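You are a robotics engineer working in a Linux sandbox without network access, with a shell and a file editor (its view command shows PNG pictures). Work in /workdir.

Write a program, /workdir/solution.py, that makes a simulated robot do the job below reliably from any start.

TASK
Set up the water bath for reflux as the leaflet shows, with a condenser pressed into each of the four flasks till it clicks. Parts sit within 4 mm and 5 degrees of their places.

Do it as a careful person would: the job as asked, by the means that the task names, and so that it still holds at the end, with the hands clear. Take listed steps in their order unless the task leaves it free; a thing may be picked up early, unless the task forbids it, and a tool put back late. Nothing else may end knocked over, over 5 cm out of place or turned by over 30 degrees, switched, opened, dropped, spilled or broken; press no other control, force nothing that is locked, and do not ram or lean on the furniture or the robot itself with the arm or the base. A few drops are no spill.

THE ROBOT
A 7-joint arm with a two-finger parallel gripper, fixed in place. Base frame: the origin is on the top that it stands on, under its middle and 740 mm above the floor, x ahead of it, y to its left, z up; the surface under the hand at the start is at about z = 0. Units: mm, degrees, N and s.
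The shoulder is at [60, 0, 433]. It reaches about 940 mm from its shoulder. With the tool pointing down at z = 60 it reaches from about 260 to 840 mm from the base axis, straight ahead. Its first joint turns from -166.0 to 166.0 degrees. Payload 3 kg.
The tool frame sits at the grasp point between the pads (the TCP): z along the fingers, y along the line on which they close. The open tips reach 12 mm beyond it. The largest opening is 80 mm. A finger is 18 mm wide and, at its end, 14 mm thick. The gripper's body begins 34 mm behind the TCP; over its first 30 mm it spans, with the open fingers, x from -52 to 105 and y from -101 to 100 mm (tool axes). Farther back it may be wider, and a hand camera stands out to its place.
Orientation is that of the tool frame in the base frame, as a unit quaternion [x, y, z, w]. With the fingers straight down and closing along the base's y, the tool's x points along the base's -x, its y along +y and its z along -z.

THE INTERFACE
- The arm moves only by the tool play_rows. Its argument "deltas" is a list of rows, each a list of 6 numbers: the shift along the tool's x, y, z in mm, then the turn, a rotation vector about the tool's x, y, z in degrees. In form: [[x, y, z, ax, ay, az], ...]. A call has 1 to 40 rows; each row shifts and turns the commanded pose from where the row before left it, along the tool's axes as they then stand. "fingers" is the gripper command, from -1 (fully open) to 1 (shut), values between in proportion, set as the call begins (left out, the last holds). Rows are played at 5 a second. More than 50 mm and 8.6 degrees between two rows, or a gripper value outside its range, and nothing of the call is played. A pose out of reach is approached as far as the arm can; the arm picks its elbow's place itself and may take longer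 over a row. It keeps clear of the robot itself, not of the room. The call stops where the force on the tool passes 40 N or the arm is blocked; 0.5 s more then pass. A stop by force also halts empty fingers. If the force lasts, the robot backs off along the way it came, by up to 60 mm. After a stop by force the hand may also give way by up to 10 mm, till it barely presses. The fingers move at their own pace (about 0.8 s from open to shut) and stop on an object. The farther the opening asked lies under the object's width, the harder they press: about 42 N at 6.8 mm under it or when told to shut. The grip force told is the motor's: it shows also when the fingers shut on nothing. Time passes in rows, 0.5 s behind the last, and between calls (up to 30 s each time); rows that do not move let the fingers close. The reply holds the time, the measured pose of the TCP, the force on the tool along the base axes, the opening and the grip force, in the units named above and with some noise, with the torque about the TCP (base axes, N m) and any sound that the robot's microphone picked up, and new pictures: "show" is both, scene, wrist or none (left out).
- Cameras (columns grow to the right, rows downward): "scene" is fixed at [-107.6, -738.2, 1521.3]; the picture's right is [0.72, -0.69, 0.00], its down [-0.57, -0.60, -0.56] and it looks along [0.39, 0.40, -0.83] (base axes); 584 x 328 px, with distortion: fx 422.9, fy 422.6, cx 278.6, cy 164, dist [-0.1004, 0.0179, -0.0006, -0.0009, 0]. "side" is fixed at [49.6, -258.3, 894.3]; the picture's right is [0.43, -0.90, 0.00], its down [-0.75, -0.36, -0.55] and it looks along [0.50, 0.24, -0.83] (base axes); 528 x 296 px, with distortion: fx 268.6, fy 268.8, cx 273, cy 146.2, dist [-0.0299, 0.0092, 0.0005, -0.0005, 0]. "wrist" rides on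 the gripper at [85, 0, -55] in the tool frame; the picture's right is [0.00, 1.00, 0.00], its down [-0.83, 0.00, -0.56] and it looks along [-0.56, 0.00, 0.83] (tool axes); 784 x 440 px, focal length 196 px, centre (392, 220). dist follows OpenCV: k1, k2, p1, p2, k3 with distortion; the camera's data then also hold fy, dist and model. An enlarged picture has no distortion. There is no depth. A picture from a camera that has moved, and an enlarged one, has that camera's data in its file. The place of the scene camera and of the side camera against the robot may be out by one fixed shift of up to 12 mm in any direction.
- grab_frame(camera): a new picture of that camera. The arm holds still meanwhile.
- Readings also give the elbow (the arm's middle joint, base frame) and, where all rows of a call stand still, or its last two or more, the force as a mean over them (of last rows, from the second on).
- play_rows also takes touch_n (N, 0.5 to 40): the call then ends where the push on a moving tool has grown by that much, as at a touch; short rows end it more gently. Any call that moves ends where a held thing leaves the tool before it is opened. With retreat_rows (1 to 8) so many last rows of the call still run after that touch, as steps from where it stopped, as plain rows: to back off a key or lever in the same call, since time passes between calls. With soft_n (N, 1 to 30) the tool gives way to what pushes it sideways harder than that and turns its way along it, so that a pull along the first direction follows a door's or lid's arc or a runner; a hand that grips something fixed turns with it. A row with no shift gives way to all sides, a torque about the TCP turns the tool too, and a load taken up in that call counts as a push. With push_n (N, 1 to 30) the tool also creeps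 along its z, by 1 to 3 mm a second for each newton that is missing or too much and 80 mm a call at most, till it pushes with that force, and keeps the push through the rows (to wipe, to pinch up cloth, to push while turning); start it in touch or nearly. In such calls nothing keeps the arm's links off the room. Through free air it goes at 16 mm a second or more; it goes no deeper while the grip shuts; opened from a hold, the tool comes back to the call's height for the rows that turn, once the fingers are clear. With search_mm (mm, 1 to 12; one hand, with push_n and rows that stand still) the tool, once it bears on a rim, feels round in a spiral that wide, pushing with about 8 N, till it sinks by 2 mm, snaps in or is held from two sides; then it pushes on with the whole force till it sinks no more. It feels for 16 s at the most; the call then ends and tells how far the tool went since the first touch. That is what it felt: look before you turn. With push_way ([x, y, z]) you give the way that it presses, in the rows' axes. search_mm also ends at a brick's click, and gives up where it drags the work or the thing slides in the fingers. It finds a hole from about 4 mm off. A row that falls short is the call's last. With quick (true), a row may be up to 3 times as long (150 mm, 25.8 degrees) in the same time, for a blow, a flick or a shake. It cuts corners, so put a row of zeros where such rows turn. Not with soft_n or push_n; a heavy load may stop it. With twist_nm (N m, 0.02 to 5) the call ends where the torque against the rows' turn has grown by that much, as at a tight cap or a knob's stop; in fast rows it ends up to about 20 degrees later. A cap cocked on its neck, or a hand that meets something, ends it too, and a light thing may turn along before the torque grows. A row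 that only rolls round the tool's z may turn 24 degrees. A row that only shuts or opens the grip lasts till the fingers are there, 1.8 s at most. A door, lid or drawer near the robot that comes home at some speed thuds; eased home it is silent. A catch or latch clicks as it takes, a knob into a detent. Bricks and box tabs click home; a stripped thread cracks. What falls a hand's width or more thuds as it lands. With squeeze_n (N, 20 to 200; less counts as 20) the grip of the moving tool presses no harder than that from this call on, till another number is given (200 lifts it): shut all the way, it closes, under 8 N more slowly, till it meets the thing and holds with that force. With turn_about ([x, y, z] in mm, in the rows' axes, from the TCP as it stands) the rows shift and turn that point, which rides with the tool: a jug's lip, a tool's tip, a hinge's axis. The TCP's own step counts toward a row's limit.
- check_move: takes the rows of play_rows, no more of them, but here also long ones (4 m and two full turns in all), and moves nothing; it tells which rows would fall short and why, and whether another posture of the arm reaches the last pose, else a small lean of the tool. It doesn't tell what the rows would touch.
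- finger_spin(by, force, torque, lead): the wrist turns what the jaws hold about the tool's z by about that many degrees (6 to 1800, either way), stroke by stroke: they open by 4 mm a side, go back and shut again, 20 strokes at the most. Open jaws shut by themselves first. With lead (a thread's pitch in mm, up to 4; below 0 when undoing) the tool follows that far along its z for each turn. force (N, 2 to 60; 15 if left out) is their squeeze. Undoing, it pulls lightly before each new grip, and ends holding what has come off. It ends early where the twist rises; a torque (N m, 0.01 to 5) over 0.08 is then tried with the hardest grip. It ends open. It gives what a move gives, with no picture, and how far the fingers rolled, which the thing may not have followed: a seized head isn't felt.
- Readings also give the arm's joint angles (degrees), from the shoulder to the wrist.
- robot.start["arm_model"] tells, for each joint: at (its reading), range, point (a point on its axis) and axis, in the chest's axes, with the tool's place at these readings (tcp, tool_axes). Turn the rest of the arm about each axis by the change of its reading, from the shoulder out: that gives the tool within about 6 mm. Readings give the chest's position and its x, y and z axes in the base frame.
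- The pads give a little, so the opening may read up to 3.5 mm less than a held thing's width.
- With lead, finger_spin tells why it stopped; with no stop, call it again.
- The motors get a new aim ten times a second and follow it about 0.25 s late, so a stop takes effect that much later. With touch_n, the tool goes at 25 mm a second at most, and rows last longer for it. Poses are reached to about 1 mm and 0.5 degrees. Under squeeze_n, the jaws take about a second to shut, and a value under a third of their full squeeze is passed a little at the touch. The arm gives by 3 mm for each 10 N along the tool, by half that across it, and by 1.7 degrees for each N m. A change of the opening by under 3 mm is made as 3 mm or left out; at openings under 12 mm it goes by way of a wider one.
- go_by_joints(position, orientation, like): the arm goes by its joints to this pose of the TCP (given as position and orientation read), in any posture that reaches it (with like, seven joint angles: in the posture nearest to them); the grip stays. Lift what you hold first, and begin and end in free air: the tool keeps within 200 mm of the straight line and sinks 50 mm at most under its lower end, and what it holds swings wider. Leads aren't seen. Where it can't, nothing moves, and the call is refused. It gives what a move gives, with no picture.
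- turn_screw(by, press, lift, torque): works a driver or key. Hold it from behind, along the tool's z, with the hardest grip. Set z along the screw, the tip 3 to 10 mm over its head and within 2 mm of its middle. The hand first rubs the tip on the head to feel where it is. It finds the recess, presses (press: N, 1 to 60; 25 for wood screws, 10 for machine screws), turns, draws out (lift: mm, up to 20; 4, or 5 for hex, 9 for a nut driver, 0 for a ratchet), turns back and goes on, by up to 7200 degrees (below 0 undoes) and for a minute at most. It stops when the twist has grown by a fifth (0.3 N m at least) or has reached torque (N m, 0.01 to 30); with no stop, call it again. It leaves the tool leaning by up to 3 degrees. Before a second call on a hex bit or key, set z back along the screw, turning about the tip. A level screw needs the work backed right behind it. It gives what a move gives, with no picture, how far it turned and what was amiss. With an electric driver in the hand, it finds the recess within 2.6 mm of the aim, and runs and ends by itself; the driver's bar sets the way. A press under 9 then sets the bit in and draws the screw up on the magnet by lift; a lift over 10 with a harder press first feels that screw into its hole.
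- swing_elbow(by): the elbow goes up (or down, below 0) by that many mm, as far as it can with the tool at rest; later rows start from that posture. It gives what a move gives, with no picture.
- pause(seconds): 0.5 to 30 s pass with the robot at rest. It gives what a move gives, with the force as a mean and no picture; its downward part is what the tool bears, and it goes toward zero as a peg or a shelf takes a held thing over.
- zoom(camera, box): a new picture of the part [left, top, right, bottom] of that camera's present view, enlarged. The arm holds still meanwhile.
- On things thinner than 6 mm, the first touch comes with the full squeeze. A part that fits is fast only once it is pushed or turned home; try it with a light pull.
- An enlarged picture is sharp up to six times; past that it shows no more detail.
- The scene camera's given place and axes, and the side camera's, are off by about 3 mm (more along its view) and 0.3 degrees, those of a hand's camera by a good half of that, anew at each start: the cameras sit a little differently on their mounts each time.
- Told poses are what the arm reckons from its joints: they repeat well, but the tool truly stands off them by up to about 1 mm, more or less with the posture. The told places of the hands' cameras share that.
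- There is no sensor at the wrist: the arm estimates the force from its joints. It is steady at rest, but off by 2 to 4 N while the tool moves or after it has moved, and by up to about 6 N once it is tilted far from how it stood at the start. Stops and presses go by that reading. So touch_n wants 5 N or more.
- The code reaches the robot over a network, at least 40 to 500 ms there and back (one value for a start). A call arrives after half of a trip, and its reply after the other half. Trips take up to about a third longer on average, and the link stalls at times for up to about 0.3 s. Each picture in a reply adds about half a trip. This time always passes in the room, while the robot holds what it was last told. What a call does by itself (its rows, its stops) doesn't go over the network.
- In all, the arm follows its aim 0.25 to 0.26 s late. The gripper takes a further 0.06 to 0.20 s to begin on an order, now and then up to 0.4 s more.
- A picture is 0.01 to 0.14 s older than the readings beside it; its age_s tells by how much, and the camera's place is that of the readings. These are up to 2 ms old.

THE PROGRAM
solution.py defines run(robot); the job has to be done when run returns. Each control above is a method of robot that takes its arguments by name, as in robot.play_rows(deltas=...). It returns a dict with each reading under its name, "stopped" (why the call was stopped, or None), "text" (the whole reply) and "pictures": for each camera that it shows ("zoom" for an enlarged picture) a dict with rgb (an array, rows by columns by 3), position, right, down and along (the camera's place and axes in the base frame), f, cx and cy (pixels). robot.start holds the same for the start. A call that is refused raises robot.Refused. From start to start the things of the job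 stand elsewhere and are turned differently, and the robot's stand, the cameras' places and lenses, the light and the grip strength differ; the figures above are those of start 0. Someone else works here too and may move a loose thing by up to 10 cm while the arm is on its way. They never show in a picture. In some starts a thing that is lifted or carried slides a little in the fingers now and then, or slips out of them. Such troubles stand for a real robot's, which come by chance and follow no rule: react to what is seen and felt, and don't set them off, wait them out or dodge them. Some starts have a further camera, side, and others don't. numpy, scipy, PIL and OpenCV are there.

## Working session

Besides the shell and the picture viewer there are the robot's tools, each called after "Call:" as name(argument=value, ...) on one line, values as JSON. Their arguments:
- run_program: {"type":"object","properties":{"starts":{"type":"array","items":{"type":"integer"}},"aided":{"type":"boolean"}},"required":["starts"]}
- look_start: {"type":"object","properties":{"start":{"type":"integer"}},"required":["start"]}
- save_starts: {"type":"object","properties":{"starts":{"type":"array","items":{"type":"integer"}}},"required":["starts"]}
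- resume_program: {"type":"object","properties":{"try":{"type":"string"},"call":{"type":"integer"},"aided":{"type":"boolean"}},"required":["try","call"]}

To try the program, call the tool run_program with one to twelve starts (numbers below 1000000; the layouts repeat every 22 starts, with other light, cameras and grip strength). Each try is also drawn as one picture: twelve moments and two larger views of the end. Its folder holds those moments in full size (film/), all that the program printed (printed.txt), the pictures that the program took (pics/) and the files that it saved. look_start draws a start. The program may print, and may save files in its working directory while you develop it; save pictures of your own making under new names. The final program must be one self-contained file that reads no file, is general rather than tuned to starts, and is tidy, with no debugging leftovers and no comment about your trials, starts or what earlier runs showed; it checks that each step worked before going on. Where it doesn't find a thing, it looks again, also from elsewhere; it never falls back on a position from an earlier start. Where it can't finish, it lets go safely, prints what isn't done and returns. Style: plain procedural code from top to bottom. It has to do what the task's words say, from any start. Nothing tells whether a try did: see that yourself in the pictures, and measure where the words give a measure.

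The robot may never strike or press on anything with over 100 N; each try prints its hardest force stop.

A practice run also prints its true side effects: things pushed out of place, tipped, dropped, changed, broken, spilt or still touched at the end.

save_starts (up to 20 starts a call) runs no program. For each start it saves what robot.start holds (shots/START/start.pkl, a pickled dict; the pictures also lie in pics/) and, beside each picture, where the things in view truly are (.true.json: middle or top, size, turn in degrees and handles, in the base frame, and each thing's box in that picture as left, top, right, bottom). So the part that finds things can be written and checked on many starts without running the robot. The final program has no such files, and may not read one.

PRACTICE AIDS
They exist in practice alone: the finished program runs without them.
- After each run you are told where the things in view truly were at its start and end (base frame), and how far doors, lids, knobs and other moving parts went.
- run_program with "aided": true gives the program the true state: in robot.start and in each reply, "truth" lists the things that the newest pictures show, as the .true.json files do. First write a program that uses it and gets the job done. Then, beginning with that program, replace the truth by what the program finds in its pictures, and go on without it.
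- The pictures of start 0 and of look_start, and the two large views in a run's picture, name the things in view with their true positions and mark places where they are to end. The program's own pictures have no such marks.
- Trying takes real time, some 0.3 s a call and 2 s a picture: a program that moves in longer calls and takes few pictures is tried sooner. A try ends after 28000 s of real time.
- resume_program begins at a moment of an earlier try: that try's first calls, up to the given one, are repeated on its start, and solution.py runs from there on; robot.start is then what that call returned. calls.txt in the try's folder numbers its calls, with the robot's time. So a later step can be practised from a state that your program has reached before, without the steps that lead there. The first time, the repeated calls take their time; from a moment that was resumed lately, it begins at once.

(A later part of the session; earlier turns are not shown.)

```bash
cd /workdir; ls; ls dev runs | head -80
```

```text
dev
pics
runs
shots
solution.py
start0
summary.txt
v
dev:
e1.py
e2.py
e3.py
e4.py
e5.py
lib0.py
m1.py
m2.py
m3.py
m4.py
m5.py
m6.py
mont.py
p1_base.py
p2_vision.py
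p3_arm.py
p4_move.py
rect.py
t1.py
vt.py

runs:
003_start0
004_start0
005_start10
006_start27
007_start10
008_start10
009_start1
009_start11
009_start13
009_start17
009_start4
009_start5
```

```bash
cd /workdir; cat dev/p1_base.py dev/p2_vision.py
```

```text
"""Sets up the water bath for reflux in the leaflet's order: rack, four flasks, cover,
thermometer and four rings, four condensers.

Units are mm, degrees and N. Frames are 4 x 4 matrices. The frame of a part lies under its
middle. A pose of the hand is (x, y, z, yaw, tilt), and its jaws always close level.
"""
import cv2
import numpy as np
from scipy.spatial.transform import Rotation

# ---------------------------------------------------------------- the parts

RIM = 104.0                                  # height of the bath's rim
FLOOR = 26.0                                 # height of the bath's floor
BATH_OUT = (111.0, 103.0)                    # half sizes of the rim
BATH_IN = (98.0, 90.0)
SEATS = [(44.0, 44.0), (-44.0, 44.0), (44.0, -44.0), (-44.0, -44.0)]
PORT = (0.0, 76.0)                           # the thermometer's hole in the cover

# Solids: (x, y, half length or radius, half width or None for a cylinder, foot, top).
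SOLIDS = {
    "bath": [(104.5, 0, 6.5, 103, 0, RIM), (-104.5, 0, 6.5, 103, 0, RIM),
             (0, 96.5, 111, 6.5, 0, RIM), (0, -96.5, 111, 6.5, 0, RIM)],
    "rack": [(0, 0, 96, 88, 0, 12), (0, 0, 8, None, 12, 72)],
    "cover": [(0, 0, 107, 99, 0, 9), (0, 0, 10, None, 9, 36)],
    "flask": [(0, 0, 32, None, 0, 28), (0, 0, 27, None, 28, 50), (0, 0, 21, None, 50, 70),
              (0, 0, 15.5, None, 70, 110)],
    "ring": [(0, 0, 39, None, 0, 8), (0, 0, 22, None, 8, 23)],
    "holder": [(0, 0, 130, 40, 0, 62)],
    "condenser": [(0, 0, 11, None, 0, 26), (0, 0, 15, None, 26, 38), (0, 0, 12, None, 38, 142),
                  (0, 0, 10, None, 142, 176)],
    "thermometer": [(0, 0, 9, None, 52, 72), (0, 0, 4.5, None, 0, 181)],
}

# ---------------------------------------------------------------- frames

UPRIGHT = np.diag([-1.0, 1.0, -1.0])


def turn(axis, degrees):
    """The rotation matrices about x (0), y (1) or z (2) for one angle or an array of them."""
    a = np.radians(np.asarray(degrees, float))
    i, j = (axis + 1) % 3, (axis + 2) % 3
    out = np.zeros(a.shape + (3, 3))
    out[..., axis, axis] = 1
    out[..., i, i] = out[..., j, j] = np.cos(a)
    out[..., j, i] = np.sin(a)
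    out[..., i, j] = -np.sin(a)
    return out


def frame(position, rotation=np.eye(3)):
    position = np.asarray(position, float)
    out = np.zeros(position.shape[:-1] + (4, 4))
    out[..., :3, :3] = rotation
    out[..., :3, 3] = position
    out[..., 3, 3] = 1
    return out


def level_frame(x, y, z, yaw=0.0):
    return frame([x, y, z], turn(2, yaw))


def nudge(six):
    """A small shift (mm) and turn (degrees) as a frame."""
    return frame(six[:3], Rotation.from_rotvec(six[3:], degrees=True).as_matrix())


def carry_points(frames, points):
    return np.asarray(points, float) @ np.swapaxes(frames[..., :3, :3], -1, -2) + frames[..., None, :3, 3]


def yaw_of(f):
    return np.degrees(np.arctan2(f[1, 0], f[0, 0]))


def lean_of(f):
    return np.degrees(np.arccos(min(1.0, abs(f[2, 2]))))


def wrap(degrees, period=360.0):
    return (degrees + period / 2) % period - period / 2


def heading(degrees):
    a = np.radians(degrees)
    return np.stack([np.cos(a), np.sin(a), 0 * a], -1)


def tool_frame(pose):
    """With no tilt the fingers point down and the camera looks towards `yaw`; a tilt above
    zero swings the fingers that way too."""
    pose = np.asarray(pose, float)
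    return frame(pose[..., :3], turn(2, pose[..., 3]) @ turn(1, -pose[..., 4]) @ UPRIGHT)


# ---------------------------------------------------------------- pictures

GREY, WARM, RED = 0, 1, 2                    # brightness, amber against blue, red against green
CAMERA_IN_TOOL = frame([85, 0, -55], np.array([[0, 1, 0], [-0.8269, 0, -0.5624], [-0.5624, 0, 0.8269]]).T)


def white_of(rgb):
    """The colour that white has in a camera, from a wide picture of the room."""
    pixels = rgb[::3, ::3].reshape(-1, 3).astype(float)
    pixels = pixels[(pixels.min(1) > 25) & (pixels.max(1) < 250)]
    grey = pixels.mean(1, keepdims=True)
    return np.median(pixels / grey, 0) * np.percentile(grey, 95)


def develop(raw, white, mount=np.eye(4)):
    """A picture with its colours split into channels and its camera as a frame."""
    r, g, b = (raw["rgb"] / white).astype(np.float32).transpose(2, 0, 1)
    axes = Rotation.from_matrix(np.array([raw["right"], raw["down"], raw["along"]]).T).as_matrix()
    told = frame(raw["position"], axes)
    return {"layers": cv2.merge([(r + g + b) / 3, (r + g) / 2 - b, r - g]), "told": told, "camera": told @ mount,
            "f": raw["f"], "fy": raw.get("fy", raw["f"]), "centre": np.array([raw["cx"], raw["cy"]]) - 0.5,
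            "dist": raw.get("dist"), "hidden": np.zeros(r.shape, np.uint8)}


def project(picture, points):
    """The pixels of points given in the base frame, and their depths."""
    local = (points - picture["camera"][:3, 3]) @ picture["camera"][:3, :3]
    depth = np.maximum(local[:, 2], 1e-3)
    u, v = local[:, 0] / depth, local[:, 1] / depth
    if picture["dist"] is not None:
        k1, k2, p1, p2, k3 = picture["dist"]
        r2 = np.minimum(u * u + v * v, 3.0)
        gain = 1 + r2 * (k1 + r2 * (k2 + r2 * k3))
        u, v = u * gain + 2 * p1 * u * v + p2 * (r2 + 2 * u * u), v * gain + p1 * (r2 + 2 * v * v) + 2 * p2 * u * v
    return np.c_[picture["f"] * u, picture["fy"] * v] + picture["centre"], depth


def in_view(picture, pixels, border=3):
    h, w = picture["hidden"].shape
    inside = (pixels >= border).all(1) & (pixels[:, 0] < w - border) & (pixels[:, 1] < h - border)
    whole = np.where(inside[:, None], pixels, 0).astype(int)
    return inside & (picture["hidden"][whole[:, 1], whole[:, 0]] == 0)


def sample(picture, pixels):
    """The three channels at a two-dimensional array of pixels."""
    pixels = np.clip(pixels, -10, 4000).astype(np.float32)
    return cv2.remap(picture["layers"], pixels[..., 0], pixels[..., 1], cv2.INTER_LINEAR,
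                     borderMode=cv2.BORDER_REPLICATE)


def box_corners(x0, x1, y0, y1, z0, z1):
    return np.array([(x, y, z) for x in (x0, x1) for y in (y0, y1) for z in (z0, z1)], float)


def hide_hand(picture, gap):
    """Marks what the hand's own body and fingers cover in a picture of the wrist camera."""
    tool = picture["camera"] @ np.linalg.inv(CAMERA_IN_TOOL)
    blocks = [box_corners(-22, 22, -110, 110, -60, -33)]
    for side in (-1, 1):
        a = gap / 2 - 1.5
        blocks.append(box_corners(-10, 10, side * a, side * (a + 18), -9, 14))
        blocks.append(np.r_[box_corners(-11, 11, side * (a + 5), side * (a + 20), -9, -8),
                            box_corners(-12, 12, side * a, side * (a + 30), -40, -24)])
    for corners in blocks:
        pixels = project(picture, carry_points(tool, corners))[0]
        cv2.fillConvexPoly(picture["hidden"], cv2.convexHull(np.clip(pixels, -2e4, 2e4).astype(np.int32)), 1)


# ---------------------------------------------------------------- outlines of the parts
# An outline is a table with one row for each point of an edge: the point (3), the way the edge
# runs (3), the way across it (3), the channel that shows it, and whether that channel falls (1)
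# or rises (-1) across it, or may do either (0).

def edge_rows(points, along, across, channel, sense):
    n = len(points)
    return np.c_[points, np.broadcast_to(along, (n, 3)), np.broadcast_to(across, (n, 3)),
                 np.full(n, channel), np.full(n, sense)]


def circle(eye, x, y, z, radius, channel, sense, part="all", count=40):
    """A level circle: all of it, or the part of it that is near to the eye or far from it."""
    out = heading(np.arange(count) * 360.0 / count)
    points = np.array([x, y, z]) + radius * out
    faces = ((eye - points) * out).sum(1) > 0
    keep = {"all": faces | ~faces, "near": faces, "far": ~faces}[part]
    return edge_rows(points, np.cross([0, 0, 1], out), out, channel, sense)[keep]


def line(start, end, across, channel, sense, count=20):
    start, end = np.array(start, float), np.array(end, float)
    return edge_rows(np.linspace(start, end, count), (end - start) / np.linalg.norm(end - start), across, channel, sense)


def rectangle(half, z, channel, sense, corner=8, count=20):
    x, y = half
    rows = []
    for s in (-1, 1):
        rows.append(line((s * x, corner - y, z), (s * x, y - corner, z), (s, 0, 0), channel, sense, count))
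        rows.append(line((corner - x, s * y, z), (x - corner, s * y, z), (0, s, 0), channel, sense, count))
    return np.vstack(rows)


def flanks(eye, low, high, channel, sense, count=10):
    """The two sides of a cone or tube between two (radius, height) pairs, as the eye sees them."""
    slope = (high[0] - low[0]) / (high[1] - low[1])
    cosine = (low[0] + slope * (eye[2] - low[1])) / max(np.hypot(eye[0], eye[1]), 1e-6)
    rows = [np.zeros((0, 11))]
    if abs(cosine) < 0.9:
        for s in (-1, 1):
            out = heading(np.degrees(np.arctan2(eye[1], eye[0]) + s * np.arccos(cosine)))
            rows.append(line(low[0] * out + [0, 0, low[1]], high[0] * out + [0, 0, high[1]], out, channel, sense, count))
    return np.vstack(rows)


def collar(eye, radius, foot, top, channel, sense):
    """The outline of a short solid cylinder seen from above."""
    return [circle(eye, 0, 0, top, radius, channel, sense, "far"), circle(eye, 0, 0, foot, radius, channel, sense, "near"),
            flanks(eye, (radius, foot), (radius, top), channel, sense, 4)]


def outline(kind, eye):
    """The edges that a part shows to an eye, both in the part's frame."""
    if kind == "bath":
        rows = [rectangle(BATH_OUT, RIM, GREY, 1), rectangle(BATH_IN, RIM, GREY, -1)]
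    elif kind == "rack":
        rows = [rectangle((96, 88), 3, GREY, 1)]
        for x, y in SEATS:
            rows += [circle(eye, x, y, 12, 36.5, GREY, 1, "near", 24), circle(eye, x, y, 12, 34, GREY, -1, "far", 24)]
    elif kind == "cover":
        rows = [rectangle((107, 99), 9, GREY, 1, 12, 12), circle(eye, *PORT, 9, 10, RED, 1, count=16)]
        rows += [circle(eye, x, y, 9, 35, GREY, -1, count=28) for x, y in SEATS]
    elif kind == "holder":
        rows = [rectangle((130, 40), 62, GREY, 1)]
    elif kind == "ring":
        rows = collar(eye, 39, 5, 8, GREY, 1)[:2] + [circle(eye, 0, 0, 23, 17, GREY, -1)]
    elif kind == "flask":
        rows = [circle(eye, 0, 0, 110, 15.5, GREY, 1, "far"), flanks(eye, (14, 86), (14, 105), GREY, 1, 6),
                circle(eye, 0, 0, 10, 31, WARM, 1, "near")]
    elif kind == "condenser":
        rows = collar(eye, 15, 26, 38, WARM, -1)
    elif kind == "thermometer":
        rows = collar(eye, 9, 52, 70, RED, 1) + [flanks(eye, (3.5, 90), (3.5, 175), WARM, 1)]
    return np.vstack(rows)


# ---------------------------------------------------------------- fitting outlines to pictures

def find_edges(picture, kind, place, span):
    """Looks across each point of an outline, `span` mm both ways, for the edge in the picture.
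    Returns the points in view, the picture's normals there, the edges' pixels, the size of a
    pixel in mm, the edges' contrasts, and the share of the outline that is in view."""
    rows = outline(kind, (np.linalg.inv(place) @ picture["camera"])[:3, 3])
    pixels, depth = project(picture, carry_points(place, rows[:, :3]))
    seen = in_view(picture, pixels)
    if not seen.any():
        return np.zeros((0, 3)), np.zeros((0, 2)), np.zeros((0, 2)), np.zeros(0), np.zeros(0), 0.0
    rows, pixels, size = rows[seen], pixels[seen], depth[seen] / picture["f"]
    along = project(picture, carry_points(place, rows[:, :3] + 0.2 * rows[:, 3:6]))[0] - pixels
    across = project(picture, carry_points(place, rows[:, :3] + 0.2 * rows[:, 6:9]))[0] - pixels
    along /= np.linalg.norm(along, axis=1, keepdims=True) + 1e-9
    normal = along[:, ::-1] * [1, -1]
    normal *= np.where((normal * across).sum(1) < 0, -1, 1)[:, None]
    reach = np.maximum(span / size, 2.0)
    step = np.maximum(reach / 10, 0.7)
    offsets = step[:, None] * np.arange(-13, 14)
    track = pixels[:, None] + offsets[..., None] * normal[:, None]
    each = np.arange(len(rows))
    profile = sum(sample(picture, track + s * along[:, None]) for s in (-1.5, 0, 1.5)) / 3
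    profile = profile[each, :, rows[:, 9].astype(int)]
    fall = (profile[:, :-4] + profile[:, 1:-3] * 2 - profile[:, 3:-1] * 2 - profile[:, 4:]) / 3
    fall = np.where(rows[:, 10:] == 0, np.abs(fall), fall * rows[:, 10:])
    offsets = offsets[:, 3:-3]
    peaks = np.where((fall[:, 1:-1] >= fall[:, :-2]) & (fall[:, 1:-1] >= fall[:, 2:]), fall[:, 1:-1], 0)
    best = (np.sqrt(np.maximum(peaks, 0)) * np.exp(-(offsets / reach[:, None]) ** 2)).argmax(1)
    a, b, c = fall[each, best], fall[each, best + 1], fall[each, best + 2]
    shift = offsets[each, best] + step * np.clip(0.5 * (c - a) / np.maximum(2 * b - a - c, 1e-6), -1, 1)
    return rows[:, :3], normal, pixels + shift[:, None] * normal, size, peaks[each, best], seen.mean()


def misses(picture, place, edges):
    """How far the edges found lie from the outline, in mm."""
    points, normal, target, size = edges[:4]
    return ((project(picture, carry_points(place, points))[0] - target) * normal).sum(1) * size


def robust_fit(residuals, start, slack, weights, scale):
    """Moves the numbers `start` so that the residuals vanish. Residuals over `scale` count for
    nothing, and `slack` says how far each number may be expected to lie from zero."""
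    x = np.array(start, float)
    free = np.flatnonzero(slack)
    for _ in range(3):
        r = residuals(x)
        slopes = np.array([(residuals(x + 0.05 * np.eye(len(x))[i]) - r) / 0.05 for i in free]).T
        w = weights * np.maximum(1 - (r / scale) ** 2, 0) ** 2
        stiff = 1 / np.asarray(slack, float)[free] ** 2
        x[free] -= np.linalg.solve(slopes.T @ (slopes * w[:, None]) + np.diag(stiff), slopes.T @ (w * r) + stiff * x[free])
    return x


def edge_weights(edges):
    return np.clip((edges[4] - 0.015) / 0.06, 0, 1)


def fit(picture, kind, guess, slack, span=8.0, pivot=0.0):
    """Fits a part to a picture by shifts and turns about the point at height `pivot` on its axis.
    Returns its frame, the share of the edges in view that agree, and the share in view."""
    about = level_frame(0, 0, pivot)

    def placed(x):
        return guess @ about @ nudge(x) @ np.linalg.inv(about)

    x = np.zeros(6)
    for width in np.geomspace(span, 1.2, 5):
        edges = find_edges(picture, kind, placed(x), width)
        if len(edges[0]) < 8:
            return guess, 0.0, 0.0
        x = robust_fit(lambda v: misses(picture, placed(v), edges), x, slack, edge_weights(edges),
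                       np.maximum(1.2 * width, 2 * edges[3]))
    agree = (np.abs(misses(picture, placed(x), edges)) < np.maximum(0.8, 0.9 * edges[3])) * edge_weights(edges)
    return placed(x), agree.mean(), edges[5]


def refine(picture, kind, guess, span=8.0):
    """Fits a part that stands upright at a known height."""
    return fit(picture, kind, guess, [15, 15, 0, 0, 0, 0 if kind in ROUND else 6], span)


# ---------------------------------------------------------------- searching a picture

ROUND = ("flask", "ring", "condenser", "thermometer")
# For each kind: the height of its foot where it waits, the height at which it is searched for,
# the channel, the grid's pitch, and the share of its outline that has to agree.
SEARCH = {"bath": (0, RIM, GREY, 4, 0.55), "rack": (0, 6, GREY, 4, 0.5), "cover": (0, 9, GREY, 4, 0.55),
          "holder": (0, 62, GREY, 4, 0.5), "ring": (0, 8, GREY, 3, 0.55), "flask": (0, 18, WARM, 3, 0.3),
          "condenser": (36, 68, WARM, 2, 0.4), "thermometer": (10, 72, RED, 2, 0.4)}


def pattern(kind):
    """The points of a part's pattern from above, and the ways in which its channel falls there."""
    radii = {"flask": 29, "condenser": 15, "thermometer": 9, "ring": 39}
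    if kind in radii:
        out = heading(np.arange(0, 360, 7.5))[:, :2]
        return radii[kind] * out, -out if kind == "condenser" else out
    rows = outline(kind, np.array([0, 0, 1e5]))
    rows = rows[(rows[:, 9] == GREY) & ((rows[:, 2] < 10) | (kind != "rack"))]
    return rows[:, :2], rows[:, 6:8] * rows[:, 10:]


def sweep(picture, kind, centre, half, count):
    """The likeliest frames of a kind of part within `half` mm of a point."""
    foot, height, channel, pitch, _ = SEARCH[kind]
    points, falls = pattern(kind)
    k = int(np.hypot(*points.T).max() / pitch) + 2
    ticks = np.arange(-int(half / pitch) - k, int(half / pitch) + k + 1) * pitch
    x, y = np.meshgrid(centre[0] + ticks, centre[1] + ticks)
    pixels = project(picture, np.c_[x.ravel(), y.ravel(), np.full(x.size, height)])[0]
    plan = cv2.GaussianBlur(sample(picture, pixels.reshape(x.shape + (2,)))[..., channel].copy(), (0, 0), 1.0)
    slope = -np.stack(np.gradient(plan)[::-1], -1) * in_view(picture, pixels).reshape(x.shape + (1,))
    slope = (slope / (np.linalg.norm(slope, axis=-1, keepdims=True) + 0.03)).astype(np.float32)
    yaws = [0.0] if kind in ROUND else np.arange(0, 180, 4.0)
    scores = []
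    for yaw in yaws:
        spin = turn(2, yaw)[:2, :2]
        cells = np.rint(points @ spin.T / pitch).astype(int) + k
        kernel = np.zeros((2 * k + 1, 2 * k + 1, 2), np.float32)
        np.add.at(kernel, (cells[:, 1], cells[:, 0]), falls @ spin.T / len(points))
        scores.append(cv2.matchTemplate(slope, kernel, cv2.TM_CCORR))
    best, which = np.max(scores, 0), np.argmax(scores, 0)
    found = []
    for _ in range(count):
        row, column = np.unravel_index(best.argmax(), best.shape)
        if best[row, column] < 0.15:
            break
        found.append(level_frame(x[row + k, column + k], y[row + k, column + k], foot, yaws[which[row, column]]))
        cv2.circle(best, (int(column), int(row)), int(min(k, 30 / pitch)), 0, -1)
    return found


def detect(picture, kind, centre, half):
    """The parts of one kind that a picture shows, as (score, frame), the surest first."""
    found = []
    for guess in sweep(picture, kind, centre, half, 8):
        turns = {"rack": (0, 90), "bath": (0, 90), "cover": (0, 90, 180, 270)}.get(kind, (0,))
        fits = [refine(picture, kind, guess @ level_frame(0, 0, 0, yaw)) for yaw in turns]
        place, score, shown = max(fits, key=lambda f: f[1])
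        if score > SEARCH[kind][4] and shown > 0.6:
            found.append((score, place))
    kept = []
    for score, place in sorted(found, key=lambda f: -f[0]):
        if all(np.linalg.norm(place[:2, 3] - other[:2, 3]) > 1.5 * SOLIDS[kind][0][2] for _, other in kept):
            kept.append((score, place))
    return kept


def calibrate(pictures, bath):
    """Finds how the wrist camera sits on its mount, and the bath, from pictures of its rim."""
    places = [refine(picture, "bath", bath, 10.0) for picture in pictures]
    views = [(p, find_edges(p, "bath", f[0], 2.0)) for p, f in zip(pictures, places) if f[1] > 0.4]

    def residuals(x):
        return np.concatenate([misses(dict(p, camera=p["told"] @ nudge(x[:6])), bath @ nudge(x[6:]), e) for p, e in views])

    x = np.zeros(12)
    weights = np.concatenate([edge_weights(e) for _, e in views])
    for scale in (30, 8, 3, 1.5, 0.8):
        x = robust_fit(residuals, x, [4, 4, 4, 0.6, 0.6, 0.6, 30, 30, 0, 0, 0, 10], weights, scale)
    return nudge(x[:6]), bath @ nudge(x[6:]), np.average(np.abs(residuals(x)) < 0.8, weights=weights)


def label_side(pictures, bath):
    """How much bluer the wall at the bath's -y is than the one at its +y."""
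    blue = {-1: [0.0], 1: [0.0]}
    x, z = np.meshgrid(np.linspace(-80, 80, 17), np.linspace(30, 75, 7))
    for picture in pictures:
        eye = (np.linalg.inv(bath) @ picture["camera"])[:3, 3]
        side = 1 if eye[1] > 0 else -1
        pixels = project(picture, carry_points(bath, np.c_[x.ravel(), np.full(x.size, side * BATH_OUT[1]), z.ravel()]))[0]
        seen = in_view(picture, pixels)
        if abs(eye[1]) > BATH_OUT[1] + 40 and seen.sum() > 30:
            blue[side].append(-sample(picture, pixels[seen][None])[..., WARM].mean())
    return max(blue[-1]) - max(blue[1])
```

```bash
cd /workdir; cat dev/p3_arm.py dev/p4_move.py dev/t1.py; cat dev/vt.py dev/mont.py
```

```text
# ---------------------------------------------------------------- the arm and what is in its way

SHOULDER = np.array([60.0, 0.0, 433.0])
LINKS = [(0, 333, 0), (0, 0, -90), (0, 316, 90), (82.5, 0, 90), (-82.5, 384, -90), (0, 0, 90), (88, 0, 90)]
JOINT_SIGN = np.array([1, 1, 1, -1, 1, -1, 1])
JOINT_ZERO = np.array([0, 0, 0, 0, 0, 180, 45])
JOINT_LOW = np.array([-160, -95, -160, 31, -158, -29, -204])
JOINT_HIGH = np.array([160, 97, 160, 171, 158, 170, 114])
# Balls round the forearm and the wrist: the link, the middle in its frame, the radius.
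ARM_BALLS = np.array([
    (3, 0, 0, 30, 62), (3, -82, 90, 0, 60), (4, 0, 0, -220, 62), (4, 0, 55, -170, 46), (4, 0, 80, -110, 34),
    (4, 0, 88, -55, 36), (4, 0, 0, 0, 57), (4, 0, 40, 0, 54), (4, 0, 80, 0, 53), (5, 44, 10, 0, 52),
    (5, 88, 0, 0, 50), (5, 88, 35, 0, 50), (6, 0, 0, 75, 47), (6, 40, 40, 82, 32), (6, 58, 58, 82, 28)], float)
# The robot's own stand, in the form of SOLIDS: the plate, its pedestal, the foot, the column, the pole.
STAND = [(-25, 38, 177, 170, 68, 100), (0, 0, 112, None, 0, 68), (5, 0, 105, 98, 100, 240),
         (60, 0, 76, None, 100, 500), (-150, 150, 35, None, 100, 1500)]


def link_frames(joints):
    """The frames of the seven links and of the tool, for an array of postures."""
    angles = joints * JOINT_SIGN + JOINT_ZERO
    frames = [level_frame(60, 0, 100)]
    for i, (a, d, twist) in enumerate(LINKS):
        fixed = frame([a, 0, 0], turn(0, twist)) @ level_frame(0, 0, d)
        frames.append(frames[-1] @ fixed @ frame(np.zeros((len(joints), 3)), turn(2, angles[:, i])))
    return np.stack(frames[1:] + [frames[-1] @ level_frame(0, 0, 207, 135)], 1)


def solve_joints(joints, tools, rounds):
    """Moves each posture, as little as may be, till the tool is at its frame; tells which got there."""
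    joints = np.clip(joints, JOINT_LOW, JOINT_HIGH).astype(float)
    for left in range(rounds, -1, -1):
        frames = link_frames(joints)
        tool = frames[:, 7]
        twist = Rotation.from_matrix(tools[:, :3, :3] @ np.swapaxes(tool[:, :3, :3], 1, 2)).as_rotvec()
        error = np.c_[tools[:, :3, 3] - tool[:, :3, 3], 200 * twist]
        there = np.linalg.norm(error, axis=1) < 0.7
        if not left or there.all():
            return joints, there
        axes = frames[:, :7, :3, 2] * JOINT_SIGN[:, None]
        slopes = np.concatenate([np.cross(axes, tool[:, None, :3, 3] - frames[:, :7, :3, 3]), 200 * axes], -1)
        for _ in range(2):
            pull = np.linalg.solve(np.swapaxes(slopes, 1, 2) @ slopes + 40 * np.eye(6), error[..., None])
            step = np.degrees(slopes @ pull)[..., 0]
            slopes = slopes * ~(((joints >= JOINT_HIGH) & (step > 0)) | ((joints <= JOINT_LOW) & (step < 0)))[..., None]
        step *= np.minimum(1, 20 / (np.abs(step).max(1, keepdims=True) + 1e-9))
        joints = np.clip(joints + step, JOINT_LOW, JOINT_HIGH)


def bearing(points):
    """The direction of points from the shoulder."""
    return np.degrees(np.arctan2(points[..., 1], points[..., 0] - SHOULDER[0]))


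def radius_of(points):
    return np.hypot(points[..., 0] - SHOULDER[0], points[..., 1])


def yaws_at(point, step):
    """The yaws that the wrist can take at a point."""
    return bearing(np.asarray(point, float)) + np.arange(-105, 196, step)


def postures(poses, swing=0.0):
    """Postures with the elbow up, swung to one side by about `swing`; and which poses they reach."""
    seeds = np.zeros((len(poses), 7))
    far = np.clip((radius_of(poses) - 300) / 550, 0, 1)
    seeds[:, 0] = bearing(poses) - 0.6 * swing * (1 - far)
    seeds[:, 1] = 5 + 55 * far
    seeds[:, 2] = swing
    seeds[:, 3] = 145 - 75 * far
    seeds[:, 4] = -swing * far
    seeds[:, 5] = 35
    seeds[:, 6] = bearing(poses) - poses[:, 3]
    return solve_joints(seeds, tool_frame(poses), 30)


def strain(joints):
    """A cost for postures that are twisted or near the ends of the joints."""
    room = np.minimum(joints - JOINT_LOW, JOINT_HIGH - joints)
    return (np.maximum(1 - room / [15, 12, 15, 18, 30, 15, 20], 0) ** 2).sum(1) * 14 + np.abs(joints[:, [2, 4]]).sum(1) * 0.06


def block_points(x, y, z, pitch=9.0):
    """Points on the faces of a block, given by its ranges."""
    ticks = [np.linspace(a, b, int(np.ceil(abs(b - a) / pitch)) + 1) for a, b in (x, y, z)]
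    points = np.stack(np.meshgrid(*ticks), -1).reshape(-1, 3)
    return points[np.isclose(points[..., None], np.array([x, y, z], float)).any((1, 2))]


def hand_points(gap):
    """Points on the hand, in the tool's frame: body, side box, camera with its bracket, fingers."""
    body = block_points((-1, 1), (-102, 102), (-34, -100))
    body = np.vstack([body, block_points((-0.5, 0.5), (-102, 102), (-34, -34))])
    body[:, 0] *= np.interp(-body[:, 2], [34, 100], [20, 32])
    camera = carry_points(CAMERA_IN_TOOL, block_points((-14, 14), (-14, 14), (-25, 0)))
    blocks = [body, block_points((-53, -31), (-16, 16), (-43, -80)), camera, block_points((30, 75), (-7, 7), (-70, -92), 14)]
    for s in (-1, 1):
        blocks.append(block_points((-9, 9), (s * gap / 2, s * (gap / 2 + 14)), (12, -8)))
        blocks.append(block_points((-10, 10), (s * (gap / 2 + 6), s * (gap / 2 + 26)), (-17, -34)))
    return np.vstack(blocks)


def part_points(kind):
    """Points on a part, in its own frame."""
    points = []
    for x, y, a, b, foot, top in SOLIDS[kind]:
        if b is None:
            points += [heading(np.arange(0, 360, 30.0)) * a + [x, y, z] for z in np.linspace(foot, top, int((top - foot) / 15) + 2)]
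        else:
            points.append(block_points((x - a, x + a), (y - b, y + b), (foot, top), 12.0))
    return np.vstack(points)


def solids_of(things, stand=True):
    """The solids of some things, as (frame, solid)."""
    solids = [(np.eye(4), solid) for solid in STAND] if stand else []
    return solids + [(thing["place"], solid) for thing in things for solid in SOLIDS[thing["kind"]]]


def clearance(points, solids, radii=0.0, enough=40.0):
    """For each set of points or balls (sets x points x 3), its least distance to the solids."""
    flat = points.reshape(-1, 3)
    radii = np.broadcast_to(radii, points.shape[:2]).ravel()
    least = np.full(len(flat), enough)
    low = flat[:, 2] - radii
    for place, (x, y, a, b, foot, top) in solids:
        middle = place[:3, 3] + place[:3, :3] @ [x, y, (foot + top) / 2]
        size = np.hypot(a, b or 0) + (top - foot) / 2 * abs(1 - place[2, 2] ** 2) ** 0.5 + enough + radii.max()
        near = np.flatnonzero(low < middle[2] + (top - foot) / 2 + a * abs(1 - place[2, 2] ** 2) ** 0.5 + enough)
        near = near[(np.abs(flat[near, :2] - middle[:2]) < size).all(1)]
        local = np.abs((flat[near] - middle) @ place[:3, :3])
        if b is None:
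            out = np.c_[np.hypot(local[:, 0], local[:, 1]) - a, local[:, 2] - (top - foot) / 2]
        else:
            out = local - [a, b, (top - foot) / 2]
        distance = np.linalg.norm(np.maximum(out, 0), axis=1) + np.minimum(out.max(1), 0)
        least[near] = np.minimum(least[near], distance - radii[near])
    return least.reshape(points.shape[:2]).min(1)


def hand_clearance(poses, gap, solids):
    return clearance(carry_points(tool_frame(poses), hand_points(gap)), solids)


def arm_clearance(joints, solids):
    frames = link_frames(joints)[:, ARM_BALLS[:, 0].astype(int)]
    middles = (frames[..., :3, :3] @ ARM_BALLS[:, 1:4, None])[..., 0] + frames[..., :3, 3]
    return clearance(middles, solids, ARM_BALLS[:, 4])


def along(waypoints, step, turn_step):
    """Poses along straight legs between waypoints, without the first."""
    poses = []
    for a, b in zip(waypoints, waypoints[1:]):
        a, b = np.asarray(a, float), np.asarray(b, float)
        n = int(max(np.linalg.norm(b[:3] - a[:3]) / step, np.linalg.norm(b[3:] - a[3:]) / turn_step)) + 1
        poses.append(np.linspace(a, b, n + 1)[1:])
    return np.vstack(poses)


def follow(joints, waypoints):
    """The postures that the arm takes along a way, or None where it cannot follow."""
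    taken = [np.asarray(joints, float)]
    for pose in along(waypoints, 40, 12):
        solved, there = solve_joints(taken[-1][None], tool_frame(pose[None]), 8)
        if not there[0] or np.abs(solved[0] - taken[-1]).max() > 35:
            return None
        taken.append(solved[0])
    return np.array(taken)


def raised(pose, by):
    return np.asarray(pose, float) + [0, 0, by, 0, 0]


# ---------------------------------------------------------------- moving and looking

HIGH = 385.0                                 # the fingers clear everything from this height on


class Trouble(Exception):
    """A step has not worked."""


def heed(job, reply):
    job["reply"] = reply
    job["tool"] = frame(reply["position"], Rotation.from_quat(reply["orientation"]).as_matrix())
    job["joints"] = np.array(reply["joint angles"], float)
    return reply


def true_pose(job):
    """The pose that the hand is at, with its yaw counted as the wrist has turned."""
    tool = job["tool"]
    yaw = np.degrees(np.arctan2(-tool[0, 1], tool[1, 1]))
    near = job["pose"][3] if "pose" in job else bearing(tool[:3, 3]) - job["joints"][6]
    return np.r_[tool[:3, 3], near + wrap(yaw - near), np.degrees(np.arctan2(tool[:3, 2] @ heading(yaw), -tool[2, 2]))]


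def rows_along(start, poses):
    frames = [start] + list(tool_frame(poses))
    steps = [np.linalg.inv(a) @ b for a, b in zip(frames, frames[1:])]
    return [np.r_[s[:3, 3], Rotation.from_matrix(s[:3, :3]).as_rotvec(degrees=True)].tolist() for s in steps]


def travel(job, waypoints, speed=200.0, **options):
    """Moves the hand through waypoints. Returns why it was stopped, or None."""
    poses = along([job["pose"]] + list(waypoints), speed / 5, min(7.5, speed / 12))
    for first in range(0, len(poses), 40):
        batch = poses[first:first + 40]
        reply = heed(job, job["robot"].play_rows(deltas=rows_along(job["aim"], batch), **options))
        job["pose"], job["aim"] = batch[-1], tool_frame(batch[-1])
        if reply["stopped"] or np.linalg.norm(job["tool"][:3, 3] - batch[-1, :3]) > 12:
            job["pose"], job["aim"] = true_pose(job), job["tool"]
            return reply["stopped"] or "the arm fell short"
    return None


def glide(job, waypoints, speed=200.0, **options):
    """Moves the hand through free air."""
    stopped = travel(job, waypoints, speed, **options)
    if stopped:
        raise Trouble(stopped)


def swing_to(job, pose, joints):
    """Goes from one high pose to another by the joints."""
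    tool = tool_frame(pose)
    try:
        reply = heed(job, job["robot"].go_by_joints(position=tool[:3, 3].tolist(), like=np.asarray(joints).tolist(),
                                                    orientation=Rotation.from_matrix(tool[:3, :3]).as_quat().tolist()))
    except job["robot"].Refused as why:
        raise Trouble(str(why))
    job["pose"], job["aim"] = np.array(pose, float), tool
    if reply["stopped"]:
        job["pose"], job["aim"] = true_pose(job), job["tool"]
        raise Trouble(reply["stopped"])


def snap(job, points=None, zoom=1.0):
    """A picture from the wrist camera: the whole view, or enlarged as far as shows the points."""
    if points is None:
        raw = job["robot"].grab_frame(camera="wrist")["pictures"]["wrist"]
    else:
        lens = job["lens"]
        pixels = project(dict(lens, camera=job["tool"] @ CAMERA_IN_TOOL @ job["mount"]), np.asarray(points, float))[0]
        whole = np.array(lens["hidden"].shape[::-1], float)
        low, high = np.clip(pixels.min(0) - 4, 0, whole), np.clip(pixels.max(0) + 4, 0, whole)
        half = whole / 2 * np.clip(((high - low) / whole).max(), 1 / 6, 0.95 / zoom)
        middle = np.clip((low + high) / 2, half, whole - half)
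        raw = job["robot"].zoom(camera="wrist", box=np.r_[middle - half, middle + half].tolist())["pictures"]["zoom"]
    picture = develop(raw, job["white"], job["mount"])
    hide_hand(picture, job["reply"]["finger_gap"])
    return picture


def patch(point, half):
    return box_corners(-half, half, -half, half, 0, 0) + point


def view(job, target, slant, yaw=None, height=HIGH):
    """Takes the camera to where it sees a point `slant` degrees from the vertical, looking
    towards `yaw` if that is given and can be done."""
    yaws, tilts, slants = (a.ravel() for a in np.meshgrid(yaws_at(target, 15), [0, -12, -24, 12], slant + np.array([0, 10, 20, -12])))
    poses = np.c_[np.zeros((len(yaws), 2)), np.full(len(yaws), height), yaws, tilts]
    eyes = (tool_frame(poses) @ CAMERA_IN_TOOL)[:, :3, 3]
    back = (eyes[:, 2] - target[2]) * np.tan(np.radians(slants))
    poses[:, :2] = (target - back[:, None] * heading(yaws) - eyes)[:, :2]
    joints, there = postures(poses)
    cost = strain(joints) + np.abs(tilts) * 0.2 + np.abs(slants - slant) * 0.5
    cost += np.maximum(np.abs(slants - tilts - 22) - 14, 0)
    cost += np.abs(joints - job["joints"]).max(1) * 0.04 if yaw is None else np.abs(wrap(yaws - yaw)) * 0.5
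    there &= hand_clearance(poses, 80, solids_of([])) > 20
    for i in np.flatnonzero(there)[np.argsort(cost[there])][:4]:
        try:
            swing_to(job, poses[i], joints[i])
            return heed(job, job["robot"].pause(seconds=0.5))
        except Trouble:
            continue
    raise Trouble("no place to look from is in reach")


def run(robot):
    first = robot.start["pictures"]["wrist"]
    job = {"robot": robot, "mount": np.eye(4), "white": white_of(first["rgb"]), "things": []}
    job["lens"] = develop(first, job["white"])
    heed(job, robot.start)
    job["pose"], job["aim"] = true_pose(job), job["tool"]
    glide(job, [np.r_[job["pose"][:2], HIGH, job["pose"][3:]]])
    import time
    ahead = bearing(job["pose"])
    for side in (0, 45, -45, 90, -90):
        middle = SHOULDER * [1, 1, 0] + 520 * heading(ahead + side)
        view(job, middle, 15, ahead + side, 480)
        t=time.time()
        found = detect(snap(job), "bath", middle, 400)
        print(side,[(round(s,2),p[:2,3].round(1),round(yaw_of(p),1)) for s,p in found],time.time()-t)
        if found: break
    bath = found[0][1]
    top = bath[:3, 3] + [0, 0, RIM]
    pictures = []
    for k, slant in ((0, 30), (90, 30), (180, 30), (270, 30)):
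        view(job, top, slant, yaw_of(bath) + k)
        pictures.append(snap(job, patch(top, 130)))
        if k in (0,180):
            here = job["pose"]
            low = np.r_[top[:2]+heading(here[3])[:2]*0, 270, here[3], -10]
            glide(job,[low]); heed(job, robot.pause(seconds=0.5))
            pictures.append(snap(job, patch(top, 130)))
            glide(job,[here])
    job["mount"], bath, agree = calibrate(pictures, bath)
    blue = label_side(pictures, bath)
    if blue<0: bath=bath@level_frame(0,0,0,180)
    print('BATH',bath[:3,3].round(2).tolist(),round(yaw_of(bath),2),agree,blue,job["mount"][:3,3].round(2),Rotation.from_matrix(job["mount"][:3,:3]).as_rotvec(degrees=True).round(2))
    np.save('cal.npy',np.array([job["mount"],bath]))
    for x,y in ((-260,0),(290,0),(290,-120),(0,-190)):
        t=carry_points(bath,[[x,y,0]])[0]
        view(job,t,22)
        snap(job,patch(t,230))
import json,glob,pickle,sys
exec(open('/workdir/dev/p1_base.py').read()); exec(open('/workdir/dev/p2_vision.py').read())
np.set_printoptions(precision=2,suppress=True,linewidth=180)
def raw(f):
    c=json.load(open(f[:-4]+'.json')); c['rgb']=cv2.imread(f)[...,::-1].copy(); return c
def pic(f,gap=80,mount=np.eye(4)):
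    d=f.rsplit('/',1)[0]
    p=develop(raw(f),white_of(raw(d+'/000_wrist.png')['rgb']),mount); hide_hand(p,gap); p['file']=f; return p
def draw(p,kind,place,crop=True,size=360,span=1.2,mask=False):
    im=cv2.imread(p['file']) if 'file' in p else p['bgr'].copy()
    if mask: im[p['hidden']>0]//=2
    e=find_edges(p,kind,place,span); px=project(p,carry_points(place,e[0]))[0]
    if len(px)==0: return np.zeros((size,size,3),np.uint8)
    lo,hi=px.min(0),px.max(0); c=(lo+hi)/2; h=(hi-lo).max()*0.6+6; s=size/(2*h)
    M=np.array([[s,0,size/2-s*c[0]],[0,s,size/2-s*c[1]]])
    im=cv2.warpAffine(im,M,(size,size),flags=cv2.INTER_CUBIC)
    ok=(np.abs(misses(p,place,e))<np.maximum(.8,.9*e[3]))*edge_weights(e)
    for q,o in zip(px,ok):
        u=(M@[q[0],q[1],1]*16).astype(int); cv2.circle(im,(int(u[0]),int(u[1])),20,(0,255,0) if o>.5 else (0,0,255),-1,cv2.LINE_AA,4)
    return im
def grid(ims,cols):
    ims=list(ims)
    while len(ims)%cols: ims.append(ims[0]*0)
    return np.vstack([np.hstack(ims[i:i+cols]) for i in range(0,len(ims),cols)])
def label(im,t):
    cv2.putText(im,t,(3,13),0,0.45,(0,255,255),1,cv2.LINE_AA); return im
import sys,cv2,glob,numpy as np
# usage: mont.py out cols width rot files...
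out,cols,w,rot=sys.argv[1],int(sys.argv[2]),int(sys.argv[3]),int(sys.argv[4])
ims=[]
for f in sys.argv[5:]:
    i=cv2.imread(f)
    if rot: i=cv2.rotate(i,cv2.ROTATE_180)
    i=cv2.resize(i,(w,int(w*440/784)),interpolation=cv2.INTER_AREA if w<i.shape[1] else cv2.INTER_CUBIC)
    cv2.putText(i,f.split('/')[-1][:-4],(3,12),0,0.45,(0,255,255),1)
    ims.append(i)
while len(ims)%cols: ims.append(ims[0]*0)
cv2.imwrite(out,np.vstack([np.hstack(ims[i:i+cols]) for i in range(0,len(ims),cols)]))
```

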